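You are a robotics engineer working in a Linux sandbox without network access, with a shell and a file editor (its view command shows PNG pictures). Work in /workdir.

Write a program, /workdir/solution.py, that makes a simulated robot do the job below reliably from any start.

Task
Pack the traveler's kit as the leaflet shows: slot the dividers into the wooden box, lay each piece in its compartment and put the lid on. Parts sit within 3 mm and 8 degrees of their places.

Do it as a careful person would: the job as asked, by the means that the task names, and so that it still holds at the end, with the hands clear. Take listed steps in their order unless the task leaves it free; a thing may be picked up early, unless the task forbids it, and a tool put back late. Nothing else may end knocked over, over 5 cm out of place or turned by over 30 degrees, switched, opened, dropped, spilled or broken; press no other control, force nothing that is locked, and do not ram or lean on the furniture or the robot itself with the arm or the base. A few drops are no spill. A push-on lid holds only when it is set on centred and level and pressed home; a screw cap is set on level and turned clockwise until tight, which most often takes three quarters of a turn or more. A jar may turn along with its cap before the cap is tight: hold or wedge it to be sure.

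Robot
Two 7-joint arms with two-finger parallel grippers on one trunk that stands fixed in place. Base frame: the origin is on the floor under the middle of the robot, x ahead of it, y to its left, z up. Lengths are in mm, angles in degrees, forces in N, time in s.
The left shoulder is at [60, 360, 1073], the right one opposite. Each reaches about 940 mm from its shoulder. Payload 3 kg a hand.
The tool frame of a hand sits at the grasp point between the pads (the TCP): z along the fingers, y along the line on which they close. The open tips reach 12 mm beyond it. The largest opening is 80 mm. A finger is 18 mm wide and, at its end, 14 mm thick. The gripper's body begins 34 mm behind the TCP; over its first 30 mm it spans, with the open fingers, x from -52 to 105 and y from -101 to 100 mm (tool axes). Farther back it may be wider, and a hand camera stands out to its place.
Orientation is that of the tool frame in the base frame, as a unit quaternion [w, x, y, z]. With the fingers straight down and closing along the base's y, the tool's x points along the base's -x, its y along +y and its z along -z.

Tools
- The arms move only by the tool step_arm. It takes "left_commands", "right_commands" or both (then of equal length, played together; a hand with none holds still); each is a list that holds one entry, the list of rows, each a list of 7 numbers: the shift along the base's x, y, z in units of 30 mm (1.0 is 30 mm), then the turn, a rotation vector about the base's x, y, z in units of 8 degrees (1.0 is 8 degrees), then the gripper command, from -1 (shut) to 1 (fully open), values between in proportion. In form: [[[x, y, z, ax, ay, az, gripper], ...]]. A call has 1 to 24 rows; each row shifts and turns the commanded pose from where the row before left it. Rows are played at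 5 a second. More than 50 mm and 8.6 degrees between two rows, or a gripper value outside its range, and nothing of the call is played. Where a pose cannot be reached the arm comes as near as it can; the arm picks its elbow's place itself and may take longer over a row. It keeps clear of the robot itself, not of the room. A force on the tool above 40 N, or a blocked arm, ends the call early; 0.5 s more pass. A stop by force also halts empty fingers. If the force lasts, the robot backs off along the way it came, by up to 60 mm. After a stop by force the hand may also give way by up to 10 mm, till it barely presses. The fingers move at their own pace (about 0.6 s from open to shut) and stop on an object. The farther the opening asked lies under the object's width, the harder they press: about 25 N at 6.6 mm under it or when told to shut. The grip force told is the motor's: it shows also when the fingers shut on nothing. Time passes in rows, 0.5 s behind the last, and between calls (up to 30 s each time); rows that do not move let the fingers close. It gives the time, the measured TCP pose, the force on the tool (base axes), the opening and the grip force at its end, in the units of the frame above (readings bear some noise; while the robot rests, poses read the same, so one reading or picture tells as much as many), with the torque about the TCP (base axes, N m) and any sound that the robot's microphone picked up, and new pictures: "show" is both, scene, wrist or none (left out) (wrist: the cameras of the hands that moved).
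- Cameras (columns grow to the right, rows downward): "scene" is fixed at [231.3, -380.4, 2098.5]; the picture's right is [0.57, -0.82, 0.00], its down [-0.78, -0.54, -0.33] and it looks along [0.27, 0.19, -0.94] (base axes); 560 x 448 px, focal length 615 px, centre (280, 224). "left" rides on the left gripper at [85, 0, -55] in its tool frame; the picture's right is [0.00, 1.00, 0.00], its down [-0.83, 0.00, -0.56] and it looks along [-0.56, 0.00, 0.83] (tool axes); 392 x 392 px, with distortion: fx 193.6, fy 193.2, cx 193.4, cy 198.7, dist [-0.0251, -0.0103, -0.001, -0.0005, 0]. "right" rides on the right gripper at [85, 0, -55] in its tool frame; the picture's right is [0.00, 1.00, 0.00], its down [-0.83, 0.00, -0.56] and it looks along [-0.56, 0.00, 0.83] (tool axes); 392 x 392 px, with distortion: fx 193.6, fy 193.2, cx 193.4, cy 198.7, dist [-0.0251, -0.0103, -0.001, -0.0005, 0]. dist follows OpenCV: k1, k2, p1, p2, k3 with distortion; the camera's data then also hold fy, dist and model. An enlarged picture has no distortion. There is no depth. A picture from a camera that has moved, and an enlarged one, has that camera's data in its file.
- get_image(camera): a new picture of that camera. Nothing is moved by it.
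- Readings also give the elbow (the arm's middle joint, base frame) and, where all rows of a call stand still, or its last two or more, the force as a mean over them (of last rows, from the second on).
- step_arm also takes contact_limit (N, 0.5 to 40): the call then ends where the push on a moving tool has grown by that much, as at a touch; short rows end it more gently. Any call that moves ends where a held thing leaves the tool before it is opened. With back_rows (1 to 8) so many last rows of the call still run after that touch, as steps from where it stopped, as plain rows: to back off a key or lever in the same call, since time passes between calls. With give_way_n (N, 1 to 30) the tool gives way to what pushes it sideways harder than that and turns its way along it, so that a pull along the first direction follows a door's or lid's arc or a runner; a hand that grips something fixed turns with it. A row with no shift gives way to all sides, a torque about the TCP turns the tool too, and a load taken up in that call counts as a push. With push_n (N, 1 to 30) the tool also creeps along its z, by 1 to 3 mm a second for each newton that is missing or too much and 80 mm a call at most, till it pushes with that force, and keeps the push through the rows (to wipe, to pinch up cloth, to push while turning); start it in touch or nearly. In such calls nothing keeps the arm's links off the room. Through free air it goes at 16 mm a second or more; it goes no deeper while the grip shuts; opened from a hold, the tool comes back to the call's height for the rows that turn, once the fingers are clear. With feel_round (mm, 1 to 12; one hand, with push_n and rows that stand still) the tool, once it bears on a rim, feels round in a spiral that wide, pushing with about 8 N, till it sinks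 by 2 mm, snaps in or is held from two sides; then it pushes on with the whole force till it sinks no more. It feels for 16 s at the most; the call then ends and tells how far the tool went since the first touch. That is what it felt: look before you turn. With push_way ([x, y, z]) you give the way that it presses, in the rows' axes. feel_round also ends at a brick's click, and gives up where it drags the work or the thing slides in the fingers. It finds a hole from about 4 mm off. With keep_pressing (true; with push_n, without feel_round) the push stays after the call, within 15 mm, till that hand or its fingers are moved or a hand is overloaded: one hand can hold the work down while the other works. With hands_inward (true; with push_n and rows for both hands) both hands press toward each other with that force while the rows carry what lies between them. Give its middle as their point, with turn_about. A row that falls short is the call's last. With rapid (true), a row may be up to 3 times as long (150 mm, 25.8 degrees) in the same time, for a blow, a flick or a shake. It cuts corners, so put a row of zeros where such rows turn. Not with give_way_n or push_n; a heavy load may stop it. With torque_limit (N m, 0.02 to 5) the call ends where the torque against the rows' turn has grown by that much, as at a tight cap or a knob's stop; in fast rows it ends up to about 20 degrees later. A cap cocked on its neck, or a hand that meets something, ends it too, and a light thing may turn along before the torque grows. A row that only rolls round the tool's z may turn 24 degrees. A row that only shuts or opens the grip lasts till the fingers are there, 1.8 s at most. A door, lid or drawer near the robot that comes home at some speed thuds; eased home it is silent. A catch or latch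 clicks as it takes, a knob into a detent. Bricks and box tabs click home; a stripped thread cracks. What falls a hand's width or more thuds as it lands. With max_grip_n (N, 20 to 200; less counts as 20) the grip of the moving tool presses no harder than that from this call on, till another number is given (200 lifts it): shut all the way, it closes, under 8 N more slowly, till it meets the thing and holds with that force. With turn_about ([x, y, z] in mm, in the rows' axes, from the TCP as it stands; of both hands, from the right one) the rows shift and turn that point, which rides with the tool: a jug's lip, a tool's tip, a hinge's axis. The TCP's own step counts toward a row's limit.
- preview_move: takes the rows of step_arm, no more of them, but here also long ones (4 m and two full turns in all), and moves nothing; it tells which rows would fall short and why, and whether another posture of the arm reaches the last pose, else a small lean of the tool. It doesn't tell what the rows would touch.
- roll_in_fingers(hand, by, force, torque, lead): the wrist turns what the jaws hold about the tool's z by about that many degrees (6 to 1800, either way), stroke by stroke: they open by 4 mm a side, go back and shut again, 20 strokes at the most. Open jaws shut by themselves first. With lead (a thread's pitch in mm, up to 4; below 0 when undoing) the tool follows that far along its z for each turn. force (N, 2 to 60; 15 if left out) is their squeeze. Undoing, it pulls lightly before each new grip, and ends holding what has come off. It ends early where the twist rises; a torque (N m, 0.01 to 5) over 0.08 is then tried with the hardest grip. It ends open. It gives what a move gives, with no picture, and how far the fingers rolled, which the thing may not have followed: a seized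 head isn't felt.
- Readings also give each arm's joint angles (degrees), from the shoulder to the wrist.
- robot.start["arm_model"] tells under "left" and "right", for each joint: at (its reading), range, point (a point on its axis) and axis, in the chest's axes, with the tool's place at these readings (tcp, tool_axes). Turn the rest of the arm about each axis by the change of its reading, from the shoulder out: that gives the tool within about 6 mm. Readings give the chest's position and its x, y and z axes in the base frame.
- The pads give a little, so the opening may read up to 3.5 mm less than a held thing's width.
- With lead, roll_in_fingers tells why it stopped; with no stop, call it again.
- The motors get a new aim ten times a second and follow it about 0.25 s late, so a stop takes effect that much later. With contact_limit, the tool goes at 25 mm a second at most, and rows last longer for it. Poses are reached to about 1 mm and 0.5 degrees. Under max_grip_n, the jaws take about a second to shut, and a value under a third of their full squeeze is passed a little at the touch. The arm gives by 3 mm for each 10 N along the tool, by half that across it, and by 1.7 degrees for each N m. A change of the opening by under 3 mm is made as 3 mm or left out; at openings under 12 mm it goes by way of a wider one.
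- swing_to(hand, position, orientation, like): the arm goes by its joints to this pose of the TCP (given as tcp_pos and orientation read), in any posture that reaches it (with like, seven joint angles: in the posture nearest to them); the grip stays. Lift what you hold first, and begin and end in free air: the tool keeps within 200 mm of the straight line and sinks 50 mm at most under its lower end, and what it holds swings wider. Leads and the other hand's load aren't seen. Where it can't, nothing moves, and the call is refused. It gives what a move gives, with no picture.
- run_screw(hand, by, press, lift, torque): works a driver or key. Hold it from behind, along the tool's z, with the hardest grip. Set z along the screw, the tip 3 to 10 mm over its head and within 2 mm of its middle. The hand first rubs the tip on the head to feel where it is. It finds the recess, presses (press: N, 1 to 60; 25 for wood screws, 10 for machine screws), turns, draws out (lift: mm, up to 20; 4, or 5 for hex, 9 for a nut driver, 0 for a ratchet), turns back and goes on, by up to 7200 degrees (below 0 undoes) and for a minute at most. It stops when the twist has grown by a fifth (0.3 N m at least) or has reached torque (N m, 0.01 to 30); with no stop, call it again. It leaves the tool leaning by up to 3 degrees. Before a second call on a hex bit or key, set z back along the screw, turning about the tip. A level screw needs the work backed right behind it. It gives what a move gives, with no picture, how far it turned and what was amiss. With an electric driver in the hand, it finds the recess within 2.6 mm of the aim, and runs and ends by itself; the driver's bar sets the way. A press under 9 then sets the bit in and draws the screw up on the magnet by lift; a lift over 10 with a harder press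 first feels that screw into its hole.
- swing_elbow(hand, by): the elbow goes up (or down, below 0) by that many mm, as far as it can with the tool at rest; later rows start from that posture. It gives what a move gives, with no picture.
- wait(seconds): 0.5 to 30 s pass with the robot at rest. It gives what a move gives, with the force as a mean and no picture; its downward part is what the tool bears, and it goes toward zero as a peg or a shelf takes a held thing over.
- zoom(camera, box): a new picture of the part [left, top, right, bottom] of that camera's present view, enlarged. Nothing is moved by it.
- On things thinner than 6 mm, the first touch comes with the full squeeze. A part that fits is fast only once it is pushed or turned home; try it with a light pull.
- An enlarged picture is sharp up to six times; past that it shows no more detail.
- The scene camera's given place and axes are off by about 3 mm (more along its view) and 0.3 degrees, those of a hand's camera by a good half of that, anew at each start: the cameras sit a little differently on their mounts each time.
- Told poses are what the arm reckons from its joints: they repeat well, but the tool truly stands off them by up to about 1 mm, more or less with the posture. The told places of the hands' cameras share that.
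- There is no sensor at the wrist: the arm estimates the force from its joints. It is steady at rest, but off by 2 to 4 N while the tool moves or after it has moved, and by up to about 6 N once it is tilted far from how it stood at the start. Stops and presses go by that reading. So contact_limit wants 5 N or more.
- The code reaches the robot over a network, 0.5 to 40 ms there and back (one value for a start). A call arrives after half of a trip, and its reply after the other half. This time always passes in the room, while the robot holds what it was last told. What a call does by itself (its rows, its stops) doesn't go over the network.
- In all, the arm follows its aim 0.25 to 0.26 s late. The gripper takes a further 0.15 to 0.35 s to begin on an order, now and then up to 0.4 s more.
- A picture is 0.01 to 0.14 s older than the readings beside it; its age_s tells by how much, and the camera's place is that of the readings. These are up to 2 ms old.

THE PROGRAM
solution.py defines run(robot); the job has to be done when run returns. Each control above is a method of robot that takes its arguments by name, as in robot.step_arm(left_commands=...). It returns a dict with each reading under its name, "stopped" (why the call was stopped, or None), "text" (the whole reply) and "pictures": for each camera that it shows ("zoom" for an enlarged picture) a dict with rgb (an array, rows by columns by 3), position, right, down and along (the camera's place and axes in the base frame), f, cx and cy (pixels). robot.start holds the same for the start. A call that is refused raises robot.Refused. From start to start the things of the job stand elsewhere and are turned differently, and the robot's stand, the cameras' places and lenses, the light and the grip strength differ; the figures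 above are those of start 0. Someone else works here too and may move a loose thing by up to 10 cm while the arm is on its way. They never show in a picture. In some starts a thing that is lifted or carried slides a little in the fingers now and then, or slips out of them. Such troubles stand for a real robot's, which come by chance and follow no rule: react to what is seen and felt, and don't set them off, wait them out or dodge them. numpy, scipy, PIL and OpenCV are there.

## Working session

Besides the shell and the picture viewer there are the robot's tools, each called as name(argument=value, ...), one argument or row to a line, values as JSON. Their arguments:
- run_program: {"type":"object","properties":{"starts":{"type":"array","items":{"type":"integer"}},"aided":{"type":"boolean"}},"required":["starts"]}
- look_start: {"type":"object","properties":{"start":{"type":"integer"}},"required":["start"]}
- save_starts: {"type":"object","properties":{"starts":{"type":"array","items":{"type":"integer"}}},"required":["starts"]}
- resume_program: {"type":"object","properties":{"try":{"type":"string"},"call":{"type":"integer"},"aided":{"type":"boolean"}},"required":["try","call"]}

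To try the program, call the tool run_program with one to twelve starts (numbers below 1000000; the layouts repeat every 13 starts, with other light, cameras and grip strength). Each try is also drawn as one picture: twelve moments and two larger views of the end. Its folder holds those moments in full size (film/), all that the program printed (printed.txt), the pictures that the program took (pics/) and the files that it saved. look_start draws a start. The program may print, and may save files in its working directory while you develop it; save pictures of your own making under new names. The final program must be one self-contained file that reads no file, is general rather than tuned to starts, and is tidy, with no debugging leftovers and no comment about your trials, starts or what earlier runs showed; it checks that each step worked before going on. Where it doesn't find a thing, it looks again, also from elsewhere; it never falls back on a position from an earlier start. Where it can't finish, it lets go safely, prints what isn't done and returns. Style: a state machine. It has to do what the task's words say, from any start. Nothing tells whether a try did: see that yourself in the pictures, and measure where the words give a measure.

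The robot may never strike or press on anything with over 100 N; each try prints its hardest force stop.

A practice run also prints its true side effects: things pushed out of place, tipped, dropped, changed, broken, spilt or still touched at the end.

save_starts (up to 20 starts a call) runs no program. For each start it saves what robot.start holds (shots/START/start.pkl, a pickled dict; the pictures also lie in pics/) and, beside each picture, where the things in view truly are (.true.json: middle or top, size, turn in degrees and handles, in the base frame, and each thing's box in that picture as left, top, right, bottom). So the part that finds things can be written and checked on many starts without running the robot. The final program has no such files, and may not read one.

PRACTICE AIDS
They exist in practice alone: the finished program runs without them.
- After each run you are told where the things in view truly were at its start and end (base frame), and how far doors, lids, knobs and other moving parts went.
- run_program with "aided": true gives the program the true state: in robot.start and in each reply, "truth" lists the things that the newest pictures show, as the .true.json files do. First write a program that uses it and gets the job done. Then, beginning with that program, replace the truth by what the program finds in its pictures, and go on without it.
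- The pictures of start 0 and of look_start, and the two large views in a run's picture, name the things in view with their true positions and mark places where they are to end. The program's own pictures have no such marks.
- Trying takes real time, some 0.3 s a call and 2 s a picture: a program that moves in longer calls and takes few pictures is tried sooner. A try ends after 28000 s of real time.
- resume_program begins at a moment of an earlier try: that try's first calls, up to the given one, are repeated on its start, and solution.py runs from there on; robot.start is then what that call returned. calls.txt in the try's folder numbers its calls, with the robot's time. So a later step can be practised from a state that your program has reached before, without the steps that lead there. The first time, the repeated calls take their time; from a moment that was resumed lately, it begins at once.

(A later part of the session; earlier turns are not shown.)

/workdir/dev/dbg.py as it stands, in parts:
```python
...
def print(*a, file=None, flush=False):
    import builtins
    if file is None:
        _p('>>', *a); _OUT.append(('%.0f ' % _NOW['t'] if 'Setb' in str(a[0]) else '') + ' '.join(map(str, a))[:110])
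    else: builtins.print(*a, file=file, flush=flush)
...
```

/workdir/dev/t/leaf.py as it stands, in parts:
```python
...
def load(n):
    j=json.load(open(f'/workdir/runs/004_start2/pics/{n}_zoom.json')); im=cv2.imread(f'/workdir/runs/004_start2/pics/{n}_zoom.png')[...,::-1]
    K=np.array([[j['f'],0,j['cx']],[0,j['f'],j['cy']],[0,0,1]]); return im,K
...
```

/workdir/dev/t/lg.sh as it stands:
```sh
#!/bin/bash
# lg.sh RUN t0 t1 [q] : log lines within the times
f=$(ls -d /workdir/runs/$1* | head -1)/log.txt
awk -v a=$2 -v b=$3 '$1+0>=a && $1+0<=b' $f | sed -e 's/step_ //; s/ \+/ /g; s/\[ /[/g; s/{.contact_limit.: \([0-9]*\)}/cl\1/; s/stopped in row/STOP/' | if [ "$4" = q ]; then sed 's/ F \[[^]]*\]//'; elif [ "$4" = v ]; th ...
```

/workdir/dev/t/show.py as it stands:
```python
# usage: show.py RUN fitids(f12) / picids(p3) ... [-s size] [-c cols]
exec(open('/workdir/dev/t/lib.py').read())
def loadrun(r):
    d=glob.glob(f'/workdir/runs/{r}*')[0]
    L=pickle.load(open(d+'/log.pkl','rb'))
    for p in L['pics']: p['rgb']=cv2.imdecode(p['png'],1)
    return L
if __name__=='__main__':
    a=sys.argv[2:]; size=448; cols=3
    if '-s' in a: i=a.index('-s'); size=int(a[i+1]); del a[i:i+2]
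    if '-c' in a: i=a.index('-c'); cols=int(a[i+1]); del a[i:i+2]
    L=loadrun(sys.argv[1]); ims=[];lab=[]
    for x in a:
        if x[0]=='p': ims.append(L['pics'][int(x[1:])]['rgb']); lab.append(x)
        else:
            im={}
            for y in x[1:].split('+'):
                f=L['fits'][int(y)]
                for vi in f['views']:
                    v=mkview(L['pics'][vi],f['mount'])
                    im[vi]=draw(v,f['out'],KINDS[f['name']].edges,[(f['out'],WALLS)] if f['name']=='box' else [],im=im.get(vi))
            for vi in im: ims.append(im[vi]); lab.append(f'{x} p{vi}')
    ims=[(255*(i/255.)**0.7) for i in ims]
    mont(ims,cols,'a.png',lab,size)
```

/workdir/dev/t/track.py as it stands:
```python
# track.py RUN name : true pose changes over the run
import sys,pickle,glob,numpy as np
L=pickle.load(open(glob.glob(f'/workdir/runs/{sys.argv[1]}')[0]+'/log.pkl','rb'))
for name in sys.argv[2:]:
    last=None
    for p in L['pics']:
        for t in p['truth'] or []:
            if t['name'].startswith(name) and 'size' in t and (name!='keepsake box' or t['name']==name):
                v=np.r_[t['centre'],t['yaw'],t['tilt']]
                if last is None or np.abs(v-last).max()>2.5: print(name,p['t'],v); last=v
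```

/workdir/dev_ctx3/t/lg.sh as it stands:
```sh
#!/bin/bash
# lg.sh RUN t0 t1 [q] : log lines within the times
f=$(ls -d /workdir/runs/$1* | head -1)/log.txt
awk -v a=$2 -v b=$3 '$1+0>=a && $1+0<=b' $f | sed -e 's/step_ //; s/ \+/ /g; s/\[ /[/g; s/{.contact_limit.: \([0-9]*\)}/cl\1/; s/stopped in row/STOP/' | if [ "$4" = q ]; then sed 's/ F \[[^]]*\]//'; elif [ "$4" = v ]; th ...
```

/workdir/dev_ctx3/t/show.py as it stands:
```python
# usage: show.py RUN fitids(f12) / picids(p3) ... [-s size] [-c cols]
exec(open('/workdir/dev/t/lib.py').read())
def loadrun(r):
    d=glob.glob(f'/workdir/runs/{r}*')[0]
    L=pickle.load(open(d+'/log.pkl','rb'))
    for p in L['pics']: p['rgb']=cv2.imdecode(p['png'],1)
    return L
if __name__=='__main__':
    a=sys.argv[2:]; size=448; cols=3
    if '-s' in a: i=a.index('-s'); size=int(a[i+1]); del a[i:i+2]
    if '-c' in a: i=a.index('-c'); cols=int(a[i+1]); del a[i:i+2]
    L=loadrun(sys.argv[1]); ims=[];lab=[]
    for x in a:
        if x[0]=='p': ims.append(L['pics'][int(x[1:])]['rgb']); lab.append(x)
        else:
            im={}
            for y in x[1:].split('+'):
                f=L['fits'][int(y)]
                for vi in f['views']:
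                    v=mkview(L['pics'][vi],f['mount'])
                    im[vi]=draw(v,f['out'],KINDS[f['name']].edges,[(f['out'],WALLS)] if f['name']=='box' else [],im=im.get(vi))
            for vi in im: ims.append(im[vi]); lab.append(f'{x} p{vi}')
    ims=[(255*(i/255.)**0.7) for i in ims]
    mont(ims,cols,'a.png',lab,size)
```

```bash
cd /workdir; W=190 dev/t/lg.sh 022_start21 0 100 v | head -50; echo; W=190 dev/t/lg.sh 022_start20 50 66 v
```

```text
 0.0 STATE begin 
 4.0 STATE survey 
 17.1 fit0 box v[0, 1, 2] q0.98 [812.8 -146.1 740.5] 100.6/0.0 moved [-0.3 -0.7 0.5] -4.4 err [-0.2 0.9 0.5] -179.4 tilt 0
 34.6 fit1 box v[3] q0.95 [814. -146.2 740.3] 100.4/0.0 moved [-0.4 -1.1 0.3] -0.2 err [1. 0.8 0.3] -179.6 tilt 0
 34.6 fit2 box v[4] q0.91 [812.1 -147. 740.6] 100.5/0.0 moved [-0.8 0.9 0.6] -0.2 err [-0.9 0. 0.6] -179.5 tilt 0
 34.6 fit3 box v[5] q0.88 [813. -149.1 740.7] 100.5/0.0 moved [-3. 0.4 0.7] -0.2 err [-0. -2.1 0.7] -179.5 tilt 0
 34.6 cal [0.04 -1.25 0.8 ] [0.05 -0.11 0.01] 0.9 err [0.4 -0.6 0. ] -179.5 tilt 0
 34.6 sign box -0.079
 34.6 fit4 lid v[0, 1, 2] q1.00 [806.1 126.7 740. ] 86.0/0.0 moved [0.9 -2. 0. ] -1.0 err [1.1 -0.3 -10.5] 180.0 tilt 0
 34.6 fit5 divider rest v[0, 1, 2] q0.69 [631.4 129.4 740. ] 90.4/0.0 moved [3.4 -1.4 0. ] 0.4 
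 34.6 fit6 pink tickets v[0, 1, 2] q0.92 [605.6 -292.2 740. ] 6.8/0.0 moved [-0.4 -0.1 0. ] -0.7 err [0.6 -1.2 0. ] 179.8 tilt 0
 34.6 fit7 stamp box v[0, 1, 2] q0.55 [655.4 -57.4 740. ] 103.9/0.0 moved [0.2 -1.5 0. ] -1.1 err [0.4 -0.4 -0.1] -0.1 tilt 0
 34.6 fit8 teal tape v[0, 1, 2] q0.93 [791.5 -434.8 740. ] 0.0/0.0 moved [1.5 1.2 0. ] 0.0 err [0.5 -0.8 0.5] 143.0 tilt 0
 34.6 fit9 red tape v[0, 1, 2] q0.68 [856.7 -445.2 740. ] 0.0/0.0 moved [2.7 0.8 0. ] 0.0 err [1.7 -1.2 0.5] -23.0 tilt 0
 34.6 fit10 tree tin v[0, 1, 2] q0.79 [795.4 -370.7 740. ] 0.0/0.0 moved [-0.6 1.3 0. ] 0.0 err [0.4 -1.7 0. ] -5.0 tilt 0
 34.6 fit11 manila tags v[0, 1, 2] q0.96 [931.4 -338.9 740. ] 133.3/0.0 moved [-4.5 -3.2 0. ] -1.7 err [1.4 -0.9 0.4] 0.3 tilt 0
 34.6 fit12 key rest v[0, 1, 2] q0.83 [618. -168.5 740. ] 82.4/0.0 moved [1.4 0.2 0. ] -0.1 
 34.6 fit13 bee tin v[0, 1, 2] q0.84 [716.9 -478.9 740. ] 0.0/0.0 moved [0.9 -0.9 0. ] 0.0 err [1.9 -0.9 0. ] 172.0 tilt 0
 34.6 dividers {'long ': [666.0, 129.0, 91.0], 'first': [598.0, 128.0, 90.0], 'secon': [632.0, 128.0, 91.0]}
 48.0 sign long divider -0.082
 48.0 ident14 long divider v[6] q0.91 [666.2 129. 744. ] -89.6/0.0 moved [-0. -0.5 0. ] 179.9 err [1.2 -1. 0. ] 0.4 tilt 0
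 48.0 STATE choose 
 48.0 STATE slide_box 
 55.1 fit15 box v[7] q0.76 [813.7 -147.7 739.9] -79.6/0.0 moved [0.1 0.3 -0.1] -0.1 err [0.7 -0.7 -0.1] 0.4 tilt 0
 61.5 fit16 box v[8] q0.52 [814. -150.8 740.1] -79.6/0.0 moved [3.1 -0.3 0.1] 0.0 err [1. -3.8 0.1] 0.4 tilt 0
 61.5 SETBACK the box is not where it was
 61.5 >> Setback: the box is not where it was.
 61.5 STATE recover 
 63.0 STATE survey 
 74.6 fit17 box v[9, 10, 11] q0.97 [813.7 -147.2 740.1] 100.6/0.0 moved [-1.1 0.6 0.1] -4.4 err [0.7 -0.2 0.1] -179.4 tilt 0
 74.6 fit18 lid v[9, 10, 11] q0.98 [805.6 126.8 740. ] 86.0/0.0 moved [0.9 -1.6 0. ] -1.0 err [0.6 -0.2 -10.5] -180.0 tilt 0
 74.6 fit19 divider rest v[9, 10, 11] q0.66 [631. 129.3 740. ] 90.5/0.0 moved [3.3 -1. 0. ] 0.5 
 74.6 fit20 pink tickets v[9, 10, 11] q0.91 [605.6 -291.8 740. ] 6.8/0.0 moved [-0.4 0.3 0. ] -0.7 err [0.6 -0.8 0. ] 179.8 tilt 0
 74.6 fit21 stamp box v[9, 10, 11] q0.57 [655.2 -57.4 740. ] 103.9/0.0 moved [0.2 -1.3 0. ] -1.1 err [0.2 -0.4 -0.1] -0.1 tilt 0
 74.6 fit22 teal tape v[9, 10, 11] q0.93 [791.8 -434.4 740. ] 0.0/0.0 moved [1.8 -0.4 0. ] 0.0 err [0.8 -0.4 0.5] 143.0 tilt 0
 74.6 fit23 red tape v[9, 10, 11] q0.67 [857. -444.7 740. ] 0.0/0.0 moved [3. -0.7 0. ] 0.0 err [2. -0.7 0.5] -23.0 tilt 0
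 74.6 fit24 tree tin v[9, 10, 11] q0.80 [795.4 -370.4 740. ] 0.0/0.0 moved [-0.6 -0.4 0. ] 0.0 err [0.4 -1.4 0. ] -5.0 tilt 0
 74.6 fit25 manila tags v[9, 10, 11] q0.92 [931.5 -338.5 740. ] 133.4/0.0 moved [-2.8 -2.2 0. ] -1.6 err [1.5 -0.5 0.4] 0.4 tilt 0
 74.6 fit26 key rest v[9, 10, 11] q0.82 [617.9 -168.5 740. ] 82.5/0.0 moved [1.5 0.3 0. ] 0.0 
 74.6 fit27 bee tin v[9, 10, 11] q0.84 [717.4 -478.4 740. ] 0.0/0.0 moved [-0.6 -0.4 0. ] 0.0 err [2.4 -0.4 0. ] 172.0 tilt 0
 74.6 dividers {'long ': [665.0, 129.0, 91.0], 'first': [597.0, 128.0, 90.0], 'secon': [631.0, 129.0, 91.0]}
 89.3 sign long divider -0.078
 89.3 ident28 long divider v[12] q0.93 [666.6 129. 744. ] -89.6/0.0 moved [0.4 -1.3 0. ] 179.8 err [1.6 -1. 0. ] 0.4 tilt 0
 89.3 STATE choose 
 89.3 STATE slide_box 
 96.1 fit29 box v[13] q0.75 [813.3 -147.3 739.9] -79.6/0.0 moved [0. -0.4 -0.1] -0.2 err [0.3 -0.3 -0.1] 0.4 tilt 0

 57.0 fit15 box v[7] q0.86 [780.6 -128.1 740.6] -88.4/0.0 moved [0.3 -0.2 0.6] 0.0 err [-1.4 -1.1 0.6] 0.6 tilt 0
 61.5 fit16 box v[8] q0.05 [775.4 -132.6 739.6] -88.5/0.0 moved [4.4 -5.3 -0.4] -0.1 err [-60.6 16.4 -0.4] 0.5 tilt 0
 61.5 SETBACK the box is not where it was
 61.5 >> Setback: the box is not where it was.
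 61.5 STATE recover 
 63.0 STATE survey 
```

```bash
cd /workdir; python3 dev/t/show.py 022_start21 f15 f16 -s 560 -c 2
```

```text
(no output)
```

View /workdir/view/a.png

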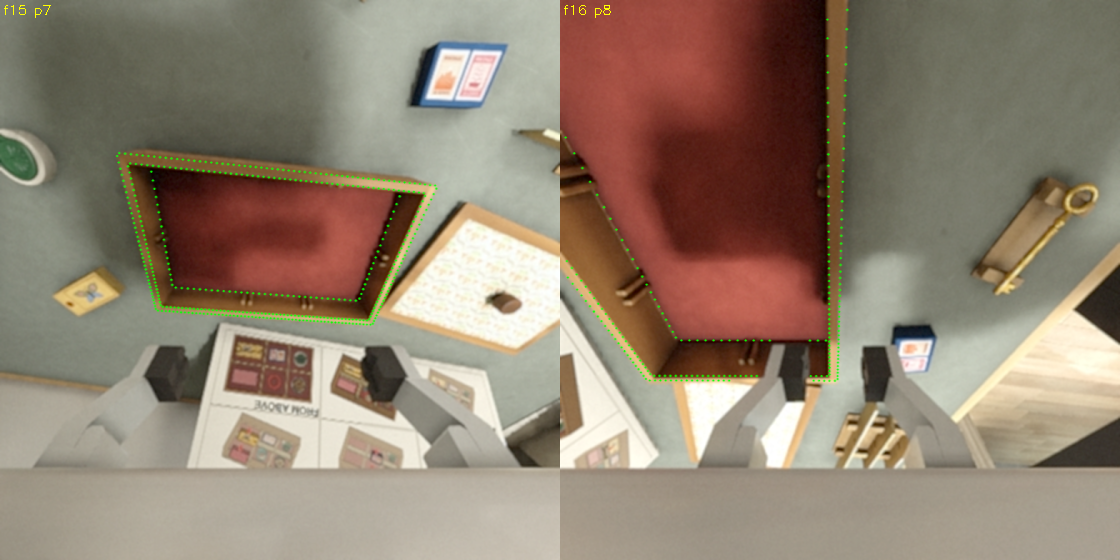

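```bash
cd /workdir; W=170 dev/t/lg.sh 022_start17 660 720 q; echo; W=170 dev/t/lg.sh 022_start14 55 76
```

```text
 660.6 #537 r n2 [797.3, -138.1, 879.6] yaw 16.8 lean 0.5 w 80.1 q [19, 54, -3, 63, 2, 63, -1, -267] 
 660.6 fit128 box v[120] q0.91 [739. -223.9 740.8] -90.8/0.0 moved [-0.4 0.8 0.8] 0.1 err [-0. -0.9 0.8] 0.2 tilt 0
 660.6 ident129 bee tin v[121] q0.84 [775.2 -145.3 745.8] -90.8/0.0 moved [0.4 0.7 0. ] 0.0 err [-0.8 -1.3 0.8] -0.8 tilt 0
 660.6 off bee tin [0.4 0.7 0. ] 0.0 lean 0.0
 660.6 STATE choose bee tin
 660.6 STATE plan_packing lid
 660.6 STATE fetch lid
 663.7 #540 r n11 [801.4, -74.9, 878.9] yaw 80.6 lean 5.3 w 40.0 q [16, 57, 9, 61, -7, 58, -57, -265] 
 664.8 #541 swing r n0 [801.5, -74.6, 880.0] yaw 80.4 lean 5.9 w 40.0 q [24, 56, -6, 61, 7, 57, -63, -242] 
 668.1 #542 r n14 [807.0, 1.5, 880.0] yaw 159.7 lean 13.0 w 40.0 q [20, 62, 9, 54, -7, 52, -132, -237] 
 669.2 #543 swing r n0 [806.5, 1.5, 879.7] yaw 159.4 lean 12.6 w 40.0 q [28, 61, -5, 54, 8, 52, -137, -217] 
 671.7 #544 r n10 [809.6, 58.8, 879.9] yaw -143.7 lean 17.9 w 40.0 q [27, 68, 5, 43, -3, 51, -187, -208] 
 672.6 #545 swing r n0 [809.5, 59.5, 879.6] yaw -143.8 lean 17.9 w 40.0 q [31, 68, -4, 43, 8, 51, -190, -200] 
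 673.6 #546 r n2 [818.1, 59.3, 879.7] yaw -143.7 lean 27.8 w 40.0 q [30, 63, -2, 57, 9, 33, -193, -204] 
 674.6 #547 r n2 [818.8, 58.5, 831.0] yaw -143.7 lean 27.8 w 40.0 q [29, 69, -1, 54, 8, 30, -193, -202] 
 674.6 fit130 lid v[122] q0.76 [821.1 59.5 740. ] 86.3/0.0 moved [-0.8 -0.4 0. ] 0.1 err [-1.9 -1.5 -10.5] -179.7 tilt 0
 676.0 #549 r n3 [818.8, 58.3, 788.2] yaw -143.7 lean 28.0 w 36.9 q [29, 75, 0, 48, 8, 29, -193, -203] 
 677.7 #550 r n6 [819.2, 57.8, 770.4] yaw -143.7 lean 28.0 w 36.9 q [29, 79, 0, 44, 8, 29, -193, -204] cl10 
 678.9 #551 r n1 [819.2, 58.0, 770.7] yaw -143.7 lean 28.0 w 20.8 q [29, 79, 0, 44, 8, 29, -193, -204] 
 680.2 #552 r n4 [819.2, 58.2, 785.7] yaw -143.7 lean 28.0 w 20.8 q [29, 76, 0, 47, 7, 29, -193, -204] 
 680.2 STATE fit_lid lid
 681.5 #553 r n4 [819.4, 58.3, 839.3] yaw -143.8 lean 28.0 w 20.8 q [30, 68, -2, 54, 10, 30, -194, -202] 
 682.4 #554 r n2 [809.9, 58.3, 840.0] yaw -143.8 lean 18.3 w 20.8 q [30, 73, -4, 41, 7, 49, -190, -200] 
 684.7 #555 r n9 [757.0, -32.5, 840.3] yaw 163.5 lean 18.2 w 20.8 q [46, 53, -24, 81, 10, 36, -138, -170] 
 685.8 #556 swing r n0 [756.6, -32.1, 840.2] yaw 163.2 lean 18.1 w 20.8 q [37, 51, -13, 81, -5, 36, -130, -197] 
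 688.8 #557 r n12 [686.0, -153.8, 840.0] yaw 92.1 lean 18.0 w 20.8 q [48, 44, -30, 96, 5, 51, -72, -188] 
 690.1 #558 swing r n0 [685.8, -153.7, 839.6] yaw 92.1 lean 17.9 w 20.8 q [29, 40, -8, 96, -14, 52, -60, -242] 
 692.5 #559 r n9 [632.7, -244.5, 839.6] yaw 39.4 lean 18.1 w 20.8 q [26, 34, -14, 106, 0, 58, -26, -270] 
 693.5 #560 r n2 [633.0, -244.6, 840.2] yaw 39.4 lean 28.0 w 20.8 q [28, 39, -15, 96, -2, 71, -24, -258] 
 693.5 held131 lid v[123] q0.79 [630. -247.3 808.4] -90.6/0.1 moved [1.2 -1.2 -1.1] -0.0 err [0. -0.3 -11.1] -179.6 tilt 0
 693.5 slip xyz [0.9 -0.1 1.7] pitch 0.1
 693.5 fit132 box v[124] q0.40 [738. -223.2 739.4] -90.9/0.0 moved [-0.7 -0.9 -0.6] -0.1 err [-1. -0.2 -0.6] 0.1 tilt 0
 693.5 SETBACK the box is not where it was
 693.5 >> Setback: the box is not where it was.
 693.5 STATE recover lid
 694.8 #563 r n3 [633.1, -244.4, 840.1] yaw 39.4 lean 27.9 w 20.8 q [28, 39, -15, 96, -2, 71, -24, -258] 
 695.5 #564 r n1 [633.1, -244.4, 840.1] yaw 39.4 lean 27.9 w 20.8 q [28, 39, -15, 96, -2, 71, -24, -258] 
 695.5 STATE put_back lid
 696.4 #565 r n2 [633.2, -244.2, 839.7] yaw 39.2 lean 17.7 w 20.8 q [26, 34, -14, 106, 0, 58, -26, -271] 
 698.7 #566 r n9 [686.1, -154.1, 839.4] yaw 91.9 lean 18.1 w 20.8 q [29, 40, -8, 96, -15, 52, -60, -242] 
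 701.6 #567 r n12 [757.3, -32.9, 839.6] yaw 163.1 lean 18.0 w 20.8 q [21, 51, 7, 80, -28, 39, -118, -243] 
 702.6 #568 swing r n0 [757.4, -32.3, 839.8] yaw 163.1 lean 17.9 w 20.8 q [30, 50, -4, 81, -16, 37, -124, -218] 
 705.0 #569 r n9 [810.2, 57.8, 839.7] yaw -143.8 lean 17.9 w 20.8 q [22, 74, 17, 40, -17, 50, -183, -217] 
 706.2 #570 swing r n0 [809.7, 58.2, 839.2] yaw -143.8 lean 17.9 w 20.8 q [30, 73, -4, 41, 8, 49, -190, -200] 
 707.2 #571 r n2 [819.4, 57.9, 840.0] yaw -143.6 lean 28.0 w 20.8 q [29, 68, -1, 54, 9, 30, -194, -203] 
 708.3 #572 r n3 [819.6, 57.8, 790.5] yaw -143.6 lean 28.0 w 20.8 q [29, 75, 0, 48, 8, 29, -194, -203] 
 710.2 #573 r n7 [819.5, 58.1, 770.9] yaw -143.6 lean 28.0 w 20.8 q [29, 79, 0, 44, 8, 30, -194, -204] cl8 
 711.7 #574 r n3 [819.5, 58.1, 770.9] yaw -143.6 lean 28.0 w 37.7 q [29, 79, 0, 44, 8, 30, -194, -204] 
 711.7 STATE survey lid
 714.2 #575 r n10 [819.1, 57.3, 1084.9] yaw -143.6 lean 28.1 w 79.8 q [28, 52, 0, 47, 5, 54, -190, -218] 
 715.2 #576 r n2 [812.3, 57.0, 1084.5] yaw -143.6 lean 22.9 w 79.8 q [28, 61, 1, 28, 2, 68, -188, -210] SHORT : row 2 (row 2: the arm is stretched; short by 3.0 mm and 5.
 715.2 SETBACK the right arm was stopped: out of reach
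 715.2 >> Setback: the right arm was stopped: out of reach.
 715.2 STATE recover lid
 715.9 #577 r n1 [812.2, 56.8, 1084.6] yaw -143.6 lean 22.9 w 79.8 q [28, 61, 1, 28, 2, 68, -188, -210] 
 716.6 #578 r n1 [812.2, 56.8, 1084.6] yaw -143.6 lean 22.9 w 79.8 q [28, 61, 1, 28, 2, 68, -188, -210] 
 716.6 STATE survey lid
 717.4 #579 r n1 [812.3, 57.0, 1085.3] yaw -143.6 lean 22.9 w 79.8 q [28, 60, 1, 30, 2, 68, -188, -211] 
 718.2 #580 swing r n0 [812.1, 57.0, 1085.1] yaw -143.6 lean 22.9 w 79.8 q [28, 60, 1, 30, 2, 68, -188, -211] 
 719.1 #581 r n1 [811.3, 57.1, 1085.2] yaw -143.6 lean 22.9 w 79.8 q [28, 59, 1, 31, 2, 67, -188, -211] SHORT : row 1 (row 1: the arm is stretched; short by 2.0 mm and 5.
 719.1 SETBACK the right arm was stopped: out of reach
 719.1 >> Setback: the right arm was stopped: out of reach.
 719.1 STATE recover lid
 719.9 #582 r n1 [811.3, 57.1, 1085.4] yaw -143.6 lean 22.9 w 79.8 q [28, 59, 1, 31, 2, 67, -188, -211] 

 64.3 #32 r n10 [794.0, -130.5, 910.1] yaw 17.2 lean 0.2 w 80.2 F [-1.1, 0.1, -0.1] 
 64.3 fit15 box v[7] q0.80 [794.4 -130.5 740.3] -91.9/0.0 moved [-0.1 -0.2 0.3] 0.0 err [-0.6 0.5 0.3] 0.1 tilt 0
 67.3 #34 r n12 [723.5, -127.9, 910.1] yaw 88.4 lean 0.1 w 23.9 F [-0.5, 0.1, 1.1] 
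 68.4 #35 r n3 [724.1, -128.1, 828.6] yaw 88.2 lean 0.1 w 23.9 F [-0.1, -0.3, 2.4] 
 68.4 fit16 box v[8] q0.80 [796.5 -132.2 740. ] -91.9/0.0 moved [1.6 2.1 0. ] -0.1 err [-1.5 19.8 0. ] 0.1 tilt 0
 71.8 #37 r n15 [724.4, -128.1, 792.1] yaw 88.2 lean 0.1 w 23.9 F [-0.9, -1.0, 1.8] cl8 STOP 14 (right hand): the force on the tool changed by as much as was asked; the c
 72.9 #38 r n4 [724.4, -127.8, 792.1] yaw 88.2 lean 0.1 w 23.9 F [0.2, -0.7, 1.4] cl8 STOP 3 (right hand): the force on the tool changed by as much as was asked; the comm
 72.9 SETBACK the fingers did not get the box's wall
 72.9 >> Setback: the fingers did not get the box's wall.
 72.9 STATE recover 
 73.8 #39 r n1 [723.1, -128.1, 792.1] yaw 88.1 lean 0.1 w 23.9 F [-0.2, -1.3, 0.6] 
 75.4 #40 r n5 [723.5, -128.2, 827.3] yaw 88.2 lean 0.1 w 23.9 F [-0.6, -0.9, -1.5] 
 75.4 STATE survey 
```

```bash
cd /workdir; python3 dev/t/show.py 022_start17 f131 f132 -s 560 -c 2; grep -n "40 N\|exceed\|above" runs/022_start14*/log.txt | cut -c1-330 | head
```

```text
417: 503.1 #318 step_ r n22 [822.7, -367.0, 768.5] yaw -23.9 lean 0.0 w 14.1 F [-1.6, -0.3, 1.4] q [6, 64, -10, 64, 11, 53, 18, -342] {'push_n': 8, 'push_way': [0, 0, -1]} stopped in row 17 (right hand): the force on the tool passed its limit at 40 N (the readings are from after the stop); the commanded pose is now the measured 
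```

View /workdir/view/a.png

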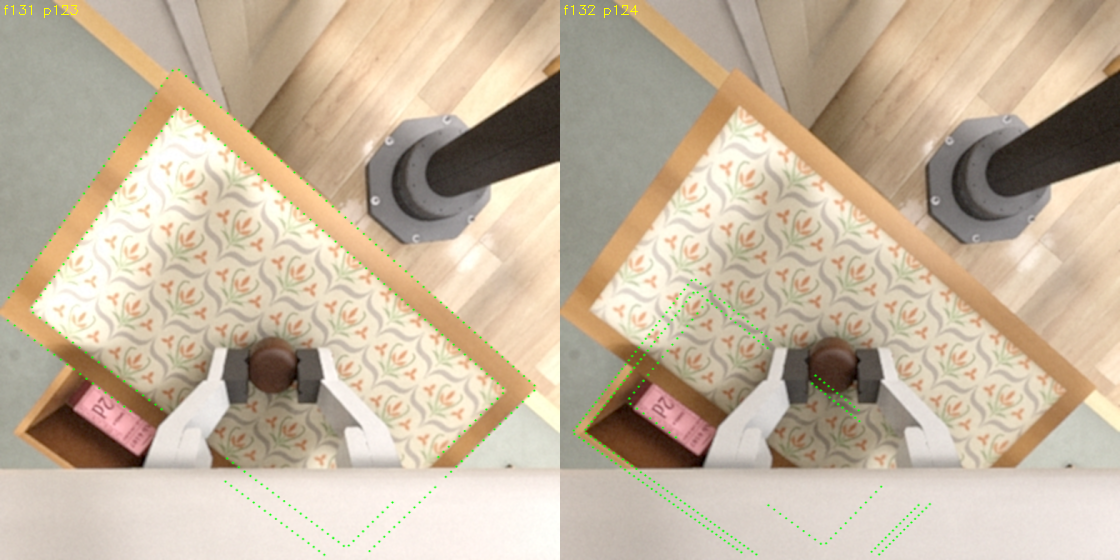

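```bash
cd /workdir; W=170 dev/t/lg.sh 022_start14 478 520; python3 dev/t/track.py 022_start14 'bee seal tin' | tail -8
```

```text
 479.4 #303 r n22 [794.2, -357.3, 768.4] yaw 127.0 lean 0.2 w 13.7 F [0.6, -1.4, 8.0] {'push_n': 8, 'push_way': [0, 0, -1]} 
 480.5 #304 r n3 [791.8, -356.3, 774.7] yaw 127.0 lean 0.3 w 14.1 F [-1.6, -1.1, 0.7] 
 480.5 STATE choose bee tin
 482.6 #305 r n4 [792.7, -355.8, 880.5] yaw 127.0 lean 0.2 w 14.1 F [-1.0, -0.7, -0.1] 
 483.4 #306 r n1 [792.8, -353.2, 880.3] yaw 127.0 lean 0.3 w 14.1 F [-0.5, -1.3, 0.9] 
 486.1 #307 r n11 [801.8, -354.2, 880.0] yaw 63.3 lean 0.4 w 14.1 F [-0.3, 0.1, 1.5] 
 488.8 #308 r n11 [810.4, -353.3, 880.3] yaw 0.2 lean 0.2 w 14.1 F [-0.1, 0.2, 1.1] 
 490.1 #309 swing r n0 [810.5, -353.9, 879.7] yaw 0.3 lean 0.2 w 14.1 F [-0.7, -1.1, -0.6] 
 490.8 #310 r n1 [829.8, -356.2, 880.6] yaw 0.2 lean 0.2 w 14.1 F [-1.3, -0.7, 0.8] 
 490.8 ident65 bee tin v[49] q0.92 [793. -356. 740.] 111.0/0.0 moved [0.2 -0.6 0. ] -1.0 err [1. -0. 0.] 0.0 tilt 0
 490.8 STATE plan_packing bee tin
 490.8 STATE plan_clearing bee tin
 490.8 STATE drag bee tin
 492.6 #312 r n1 [810.0, -353.9, 879.7] yaw 0.3 lean 0.1 w 14.1 F [0.1, -0.7, 0.2] 
 494.2 #313 r n5 [793.1, -354.3, 880.0] yaw -24.0 lean 0.3 w 14.1 F [-0.1, -0.3, 0.2] 
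 494.9 #314 r n1 [792.9, -355.8, 880.0] yaw -23.8 lean 0.2 w 14.1 F [-0.3, 0.5, 0.1] 
 496.2 #315 r n4 [793.1, -356.3, 779.3] yaw -23.8 lean 0.2 w 14.1 F [-1.8, -0.8, 0.7] 
 498.2 #316 r n10 [793.0, -355.7, 768.7] yaw -23.8 lean 0.1 w 14.1 F [-0.6, -0.1, 0.6] cl5 STOP 7 (right hand): the force on the tool changed by as much as was asked; the
 499.3 #317 r n6 [793.3, -355.6, 768.7] yaw -23.8 lean 0.1 w 14.1 F [-0.6, -0.8, 0.1] cl5 STOP 3 (right hand): the force on the tool changed by as much as was asked; the 
 503.1 #318 r n22 [822.7, -367.0, 768.5] yaw -23.9 lean 0.0 w 14.1 F [-1.6, -0.3, 1.4] {'push_n': 8, 'push_way': [0, 0, -1]} STOP 17 (right hand): the force on the tool p
 504.3 #319 r n3 [823.1, -366.6, 780.8] yaw -23.9 lean 0.0 w 14.1 F [-0.5, -1.0, 0.3] 
 504.3 STATE choose bee tin
 505.6 #320 r n4 [823.1, -366.8, 879.5] yaw -23.9 lean 0.0 w 14.1 F [-1.6, -0.5, -1.2] 
 506.3 #321 r n1 [809.6, -354.1, 879.3] yaw -23.9 lean 0.0 w 14.1 F [-0.8, -1.2, 0.6] 
 507.7 #322 r n4 [810.5, -353.6, 879.6] yaw -0.6 lean 0.1 w 14.1 F [-1.3, -0.4, 0.7] 
 508.5 #323 r n1 [830.4, -371.4, 879.9] yaw -0.7 lean 0.2 w 14.1 F [-1.0, 0.1, -0.1] 
 508.5 ident66 bee tin v[50] q0.25 [834.6 -365. 740. ] -57.0/0.0 moved [6.2 -1.7 0. ] -168.0 err [14.6 1. 0. ] -168.0 tilt 0
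 508.5 SETBACK the bee tin is not where it was
 508.5 >> Setback: the bee tin is not where it was.
 508.5 STATE recover bee tin
 509.5 #325 r n1 [830.4, -371.1, 880.2] yaw -0.7 lean 0.1 w 14.1 F [-1.2, 0.3, 0.1] 
 510.2 #326 r n1 [830.4, -371.1, 880.2] yaw -0.7 lean 0.1 w 14.1 F [-1.3, 0.1, 0.2] 
 510.2 STATE survey bee tin
 512.2 #327 r n7 [830.8, -371.1, 1084.8] yaw -0.7 lean 0.2 w 79.4 F [-0.8, 0.0, 1.1] 
 513.1 #328 r n1 [810.3, -354.2, 1085.5] yaw -0.7 lean 0.1 w 79.4 F [-0.5, -0.2, 0.0] 
 515.3 #329 r n8 [679.1, -142.0, 1084.8] yaw 20.1 lean 0.1 w 79.4 F [-0.4, -1.8, 0.5] 
 517.2 #330 r n7 [568.1, 36.7, 1084.8] yaw 37.8 lean 0.3 w 79.4 F [-0.4, -0.5, 1.5] 
 518.4 #331 swing r n0 [568.1, 37.0, 1085.2] yaw 37.8 lean 0.1 w 79.4 F [-1.7, -0.7, 0.3] 
bee seal tin 399.1 [ 835. -372.  748.  112.    0.]
bee seal tin 429.9 [ 793. -357.  748.  112.    0.]
bee seal tin 459.2 [ 834. -372.  748.  112.    0.]
bee seal tin 490.8 [ 792. -356.  748.  111.    0.]
bee seal tin 508.5 [ 820. -366.  748.  111.    0.]
bee seal tin 596.4 [722. -51. 817. -58.   0.]
bee seal tin 612.3 [725. -51. 753. -58.   0.]
bee seal tin 624.9 [722. -50. 753. -58.   0.]
```

```bash
cd /workdir; W=170 dev/t/lg.sh 022_start22 325 385 v; python3 dev/t/track.py 022_start22 'manila tag bundle';  python3 dev/t/track.py 022_start22 'teal washi tape'
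```

```text
 325.6 fit56 box v[48] q0.90 [740.3 -132.2 739.9] 91.8/0.0 moved [0.1 0.2 -0.1] 0.0 err [0.3 -0.2 -0.1] -0.2 tilt 0
 325.6 ident57 tree tin v[49] q0.83 [776.4 -210.6 744.9] 91.8/0.0 moved [-0. 0.8 0. ] 0.0 err [0.4 -0.6 -0.1] 0.8 tilt 0
 325.6 off tree tin [-0. 0.8 0. ] 0.0 lean 0.0
 325.6 STATE choose tree tin
 327.7 ident58 teal tape v[50] q0.94 [672.6 -337.1 740. ] 0.0/0.0 moved [0.6 0.1 0. ] 0.0 err [-0.4 -1.1 0.5] 7.0 tilt 0
 327.7 STATE plan_packing teal tape
 327.7 STATE fetch teal tape
 331.5 fit59 teal tape v[51] q0.99 [673.2 -337.2 740. ] 0.0/0.0 moved [0.5 -0.2 0. ] 0.0 err [0.2 -1.2 0.5] 7.0 tilt 0
 336.5 SETBACK the fingers found no teal tape
 336.5 >> Setback: the fingers found no teal tape.
 336.5 STATE recover teal tape
 340.5 STATE survey teal tape
 353.6 fit60 box v[52, 53, 54] q0.97 [739.9 -133.1 739.8] 92.0/0.0 moved [0.9 -1.9 -0.2] 2.0 err [-0.1 -1.1 -0.2] -0.0 tilt 0
 353.6 fit61 lid v[52, 53, 54] q1.00 [805.6 135.8 740. ] 89.1/0.0 moved [1.8 -1.6 0. ] -0.9 err [0.6 -2.2 -10.5] -179.9 tilt 0
 353.6 fit62 divider rest v[52, 53, 54] q0.14 [912.9 -514.2 740. ] 18.2/0.0 moved [-2.4 -3.6 0. ] 0.2 
 353.6 fit63 pink tickets v[52, 53, 54] q0.84 [591.1 -380.6 740. ] -0.6/0.0 moved [-0.9 1.4 0. ] -0.6 err [-0.9 -0.6 0. ] -179.6 tilt 0
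 353.6 fit64 stamp box v[52, 53, 54] q0.53 [801.6 -322.5 740. ] 175.9/0.0 moved [-3.7 0. 0. ] 3.4 err [-0.4 -2.5 -0.1] -1.1 tilt 0
 353.6 fit65 teal tape v[52, 53, 54] q0.92 [752.2 -369.1 740. ] 0.0/0.0 moved [0.2 0.9 0. ] 0.0 err [-0.8 -2.1 0.5] 0.0 tilt 0
 353.6 fit66 red tape v[52, 53, 54] q0.82 [710.1 -441. 740. ] 0.0/0.0 moved [0.1 1. 0. ] 0.0 err [-0.9 -1. 0.5] -116.0 tilt 0
 353.6 fit67 key rest v[52, 53, 54] q0.81 [585.2 -82.4 740. ] 102.1/0.0 moved [1.2 -1.6 0. ] -2.9 
 376.6 fit68 box v[52, 53, 54, 55, 56, 57, 58] q0.96 [739.8 -132.9 739.8] 92.0/0.0 moved [1.1 -1.8 -0.2] 2.0 err [-0.2 -0.9 -0.2] -0.0 tilt 0
 376.6 fit69 lid v[52, 53, 54, 55, 56, 57, 58] q1.00 [805.3 136. 740. ] 89.2/0.0 moved [0. -1.3 0. ] -0.8 err [0.3 -2. -10.5] -179.8 tilt 0
 376.6 fit70 divider rest v[52, 53, 54, 55, 56, 57, 58] q0.18 [912.8 -514. 740. ] 17.9/0.0 moved [-4.6 -5. 0. ] 2.9 
 376.6 fit71 pink tickets v[52, 53, 54, 55, 56, 57, 58] q0.91 [591.1 -380.6 740. ] -0.7/0.0 moved [-0.9 -0.6 0. ] -0.7 err [-0.9 -0.6 0. ] -179.7 tilt 0
 376.6 fit72 stamp box v[52, 53, 54, 55, 56, 57, 58] q0.56 [801.7 -322.1 740. ] 176.2/0.0 moved [-3.7 -0.4 0. ] 3.7 err [-0.3 -2.1 -0.1] -0.8 tilt 0
 376.6 fit73 teal tape v[52, 53, 54, 55, 56, 57, 58] q0.90 [752.2 -368.8 740. ] 0.0/0.0 moved [0.2 1.2 0. ] 0.0 err [-0.8 -1.8 0.5] 0.0 tilt 0
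 376.6 fit74 red tape v[52, 53, 54, 55, 56, 57, 58] q0.80 [710.1 -441.2 740. ] 0.0/0.0 moved [0.1 -1.2 0. ] 0.0 err [-0.9 -1.2 0.5] -116.0 tilt 0
 376.6 fit75 key rest v[52, 53, 54, 55, 56, 57, 58] q0.82 [585.3 -82.3 740. ] 102.3/0.0 moved [1.8 0.3 0. ] -2.7 
 376.6 SETBACK the manila tags was not found
 376.6 >> Setback: the manila tags was not found.
 376.6 STATE recover teal tape
manila tag bundle 11.2 [ 900. -484.  747. -163.    0.]
teal washi tape 11.2 [ 673. -336.  747.   -7.    0.]
teal washi tape 347.2 [ 753. -367.  747.    0.    0.]
```

```bash
cd /workdir; W=150 dev/t/lg.sh 022_start14 335 600 v | grep -v "v\[.*,.*\]" | head -70; ls runs/022_start14*; cat shots/1/pics/*scene.true.json 2>/dev/null | python3 -c "
import json,sys
d=json.load(sys.stdin)
for t in (d if isinstance(d,list) else d['things']): print({k:v for k,v in t.items() if k!='box'})" | cut -c1-200
```

```text
 336.6 STATE choose bee tin
 342.1 ident58 bee tin v[42] q0.97 [813. -333.7 740. ] 112.0/0.0 moved [0.4 -0.2 0. ] -0.0 err [1. 0.3 0. ] 0.0 tilt 0
 342.1 STATE plan_packing bee tin
 342.1 STATE plan_clearing bee tin
 342.1 STATE choose bee tin
 345.4 sign manila tags -0.178
 345.4 ident59 manila tags v[43] q1.00 [780.8 -363.9 740. ] -44.5/0.0 moved [0.6 0.7 0. ] -179.9 err [-0.2 0.1 0.4] -0.5 tilt 0
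 345.4 STATE plan_clearing manila tags
 345.4 STATE fetch manila tags
 352.0 fit60 manila tags v[44] q1.00 [781.1 -363.6 740. ] -44.3/0.0 moved [0. 0.4 0. ] 0.1 err [0.1 0.4 0.4] -0.3 tilt 0
 358.1 STATE stage manila tags
 364.8 STATE choose manila tags
 369.8 ident61 bee tin v[45] q0.96 [812.8 -334. 740. ] 112.0/0.0 moved [-0.2 0.3 0. ] -0.0 err [0.8 0. 0. ] 0.0 tilt 0
 369.8 STATE plan_packing bee tin
 369.8 STATE plan_clearing bee tin
 369.8 STATE drag bee tin
 389.7 STATE choose bee tin
 399.1 ident62 bee tin v[46] q0.92 [835.6 -371.4 740. ] 112.0/0.0 moved [1.3 -0.9 0. ] -0.0 err [0.6 0.6 0. ] 0.0 tilt 0
 399.1 STATE plan_packing bee tin
 399.1 STATE plan_clearing bee tin
 399.1 STATE drag bee tin
 421.0 STATE choose bee tin
 429.9 ident63 bee tin v[47] q0.92 [793.4 -356.3 740. ] 112.0/0.0 moved [-0.4 0.1 0. ] 0.0 err [0.4 0.7 0. ] 0.0 tilt 0
 429.9 STATE plan_packing bee tin
 429.9 STATE plan_clearing bee tin
 429.9 STATE drag bee tin
 449.9 STATE choose bee tin
 459.2 ident64 bee tin v[48] q0.93 [834.8 -371.8 740. ] 112.0/0.0 moved [0.3 0.9 0. ] 0.0 err [0.8 0.2 0. ] 0.0 tilt 0
 459.2 STATE plan_packing bee tin
 459.2 STATE plan_clearing bee tin
 459.2 STATE drag bee tin
 480.5 STATE choose bee tin
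 490.8 ident65 bee tin v[49] q0.92 [793. -356. 740.] 111.0/0.0 moved [0.2 -0.6 0. ] -1.0 err [1. -0. 0.] 0.0 tilt 0
 490.8 STATE plan_packing bee tin
 490.8 STATE plan_clearing bee tin
 490.8 STATE drag bee tin
 504.3 STATE choose bee tin
 508.5 ident66 bee tin v[50] q0.25 [834.6 -365. 740. ] -57.0/0.0 moved [6.2 -1.7 0. ] -168.0 err [14.6 1. 0. ] -168.0 tilt 0
 508.5 SETBACK the bee tin is not where it was
 508.5 >> Setback: the bee tin is not where it was.
 508.5 STATE recover bee tin
 510.2 STATE survey bee tin
 524.6 STATE choose bee tin
 524.6 STATE slide_box bee tin
 542.2 fit78 box v[54] q0.84 [804.5 -186.6 740.2] -92.4/0.0 moved [0.1 -0.5 0.2] -0.0 err [-0.5 0.4 0.2] -0.4 tilt 0
 547.7 fit79 box v[55] q0.92 [804.7 -186.6 740.5] -92.2/0.0 moved [-0. 0.2 0.5] 0.1 err [-0.3 0.4 0.5] -0.2 tilt 0
 569.1 fit80 box v[56] q0.86 [734.2 -137.1 740.7] -57.6/0.0 moved [1.1 0.7 0.7] -0.3 err [0.2 -0.1 0.7] 0.4 tilt 0
 569.1 STATE choose bee tin
 573.1 ident81 bee tin v[57] q0.93 [820.6 -366.4 740. ] 111.0/0.0 moved [-2. 0. 0.] 111.0 err [0.6 -0.4 0. ] 0.0 tilt 0
 573.1 STATE plan_packing bee tin
 573.1 STATE fetch bee tin
 577.6 fit82 bee tin v[58] q0.87 [821.2 -366.6 740. ] 111.0/0.0 moved [-0.4 -0.4 0. ] 0.0 err [1.2 -0.6 0. ] 0.0 tilt 0
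 582.4 held83 bee tin v[59] q0.67 [820.8 -365.7 741.4] 111.0/0.6 moved [0.7 0.2 1.4] 0.0 err [0.8 0.3 1.4] 0.0 tilt 0
 582.4 slip xyz [0.8 0.3 -1.4] pitch -0.6
 583.8 STATE lay bee tin
 596.4 held84 bee tin v[60] q0.79 [722.2 -51.2 810.2] -57.8/0.1 moved [-0.2 1.2 0. ] 0.0 err [0.2 -0.2 1.2] 0.2 tilt 0
 596.4 slip xyz [0.4 -1. -0. ] pitch 0.9
 596.4 fit85 box v[61] q0.90 [734.1 -136.7 739.9] -57.7/0.0 moved [-0.5 0.1 -0.1] -0.1 err [0.1 0.3 -0.1] 0.3 tilt 0
calls.txt
film
film.png
log.pkl
log.txt
pics
printed.txt
solution.py
{'name': 'keepsake box', 'centre': [795.0, -131.0, 760.0], 'size': [237.0, 147.0, 40.0], 'yaw': -92.0, 'tilt': 0, 'foot_top_z': [740.0, 780.0]}
{'name': 'long divider', 'centre': [671.0, 136.0, 755.0], 'size': [224.0, 3.0, 22.0], 'yaw': -79.0, 'tilt': 0, 'foot_top_z': [744.0, 766.0]}
{'name': 'short divider', 'centre': [605.0, 123.0, 755.0], 'size': [134.0, 3.0, 22.0], 'yaw': -79.0, 'tilt': 0, 'foot_top_z': [744.0, 766.0]}
{'name': 'short divider', 'centre': [638.0, 130.0, 755.0], 'size': [134.0, 3.0, 22.0], 'yaw': -79.0, 'tilt': 0, 'foot_top_z': [744.0, 766.0]}
{'name': 'bee seal tin', 'centre': [896.0, -335.0, 748.0], 'size': [40.0, 40.0, 16.0], 'yaw': 111.0, 'tilt': 0, 'foot_top_z': [740.0, 756.0]}
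{'name': 'tree seal tin', 'centre': [833.0, -459.0, 748.0], 'size': [40.0, 40.0, 16.0], 'yaw': 161.0, 'tilt': 0, 'foot_top_z': [740.0, 756.0]}
{'name': 'teal washi tape', 'centre': [913.0, -122.0, 747.0], 'size': [35.0, 35.0, 15.0], 'yaw': 162.0, 'tilt': 0, 'foot_top_z': [740.0, 755.0]}
{'name': 'postage stamp box', 'centre': [613.0, -37.0, 748.0], 'size': [46.0, 33.0, 16.0], 'yaw': -133.0, 'tilt': 0, 'foot_top_z': [740.0, 756.0]}
{'name': 'pink ticket bundle', 'centre': [627.0, -424.0, 748.0], 'size': [64.0, 32.0, 16.0], 'yaw': 36.0, 'tilt': 0, 'foot_top_z': [740.0, 756.0]}
{'name': 'manila tag bundle', 'centre': [781.0, -364.0, 747.0], 'size': [70.0, 35.0, 15.0], 'yaw': -44.0, 'tilt': 0, 'foot_top_z': [740.0, 755.0]}
{'name': 'red washi tape', 'centre': [600.0, -257.0, 747.0], 'size': [35.0, 35.0, 15.0], 'yaw': -128.0, 'tilt': 0, 'foot_top_z': [740.0, 755.0]}
{'name': 'little brass key', 'centre': [671.0, -240.0, 753.0], 'size': [78.0, 20.0, 6.0], 'yaw': -73.0, 'tilt': 0, 'foot_top_z': [751.0, 756.0]}
{'name': 'keepsake box lid', 'centre': [824.0, 148.0, 756.0], 'size': [237.0, 147.0, 32.0], 'yaw': -105.0, 'tilt': 0, 'foot_top_z': [740.0, 772.0]}
{'name': 'divider rest', 'centre': [638.0, 130.0, 746.0], 'size': [110.0, 100.0, 12.0], 'yaw': -79.0, 'tilt': 0, 'foot_top_z': [740.0, 752.0]}
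{'name': 'teal box inner wall', 'centre': [735.0, 327.0, 741.0], 'handles': [[735.0, 308.0, 741.0]], 'moves': 'turns', 'axis': [-1.0, 0.0, 0.0], 'pivot': [735.0, 354.0, 741.0], 'now': -0.0, 'shut_open
{'name': 'key rest', 'centre': [670.0, -239.0, 745.0], 'size': [70.0, 32.0, 11.0], 'yaw': -73.0, 'tilt': 0, 'foot_top_z': [740.0, 751.0]}
```

```bash
cd /workdir; python3 dev/t/show.py 022_start14 p49 p50 p52 p53 -s 400 -c 4; sed -n 417p runs/022_start14/log.txt | cut -c150-700; grep -i -A6 "hardest\|side eff" runs/022_start14/printed.txt | head -20
```

```text
_way': [0, 0, -1]} stopped in row 17 (right hand): the force on the tool passed its limit at 40 N (the readings are from after the stop); the commanded pose is now the measured one 
```

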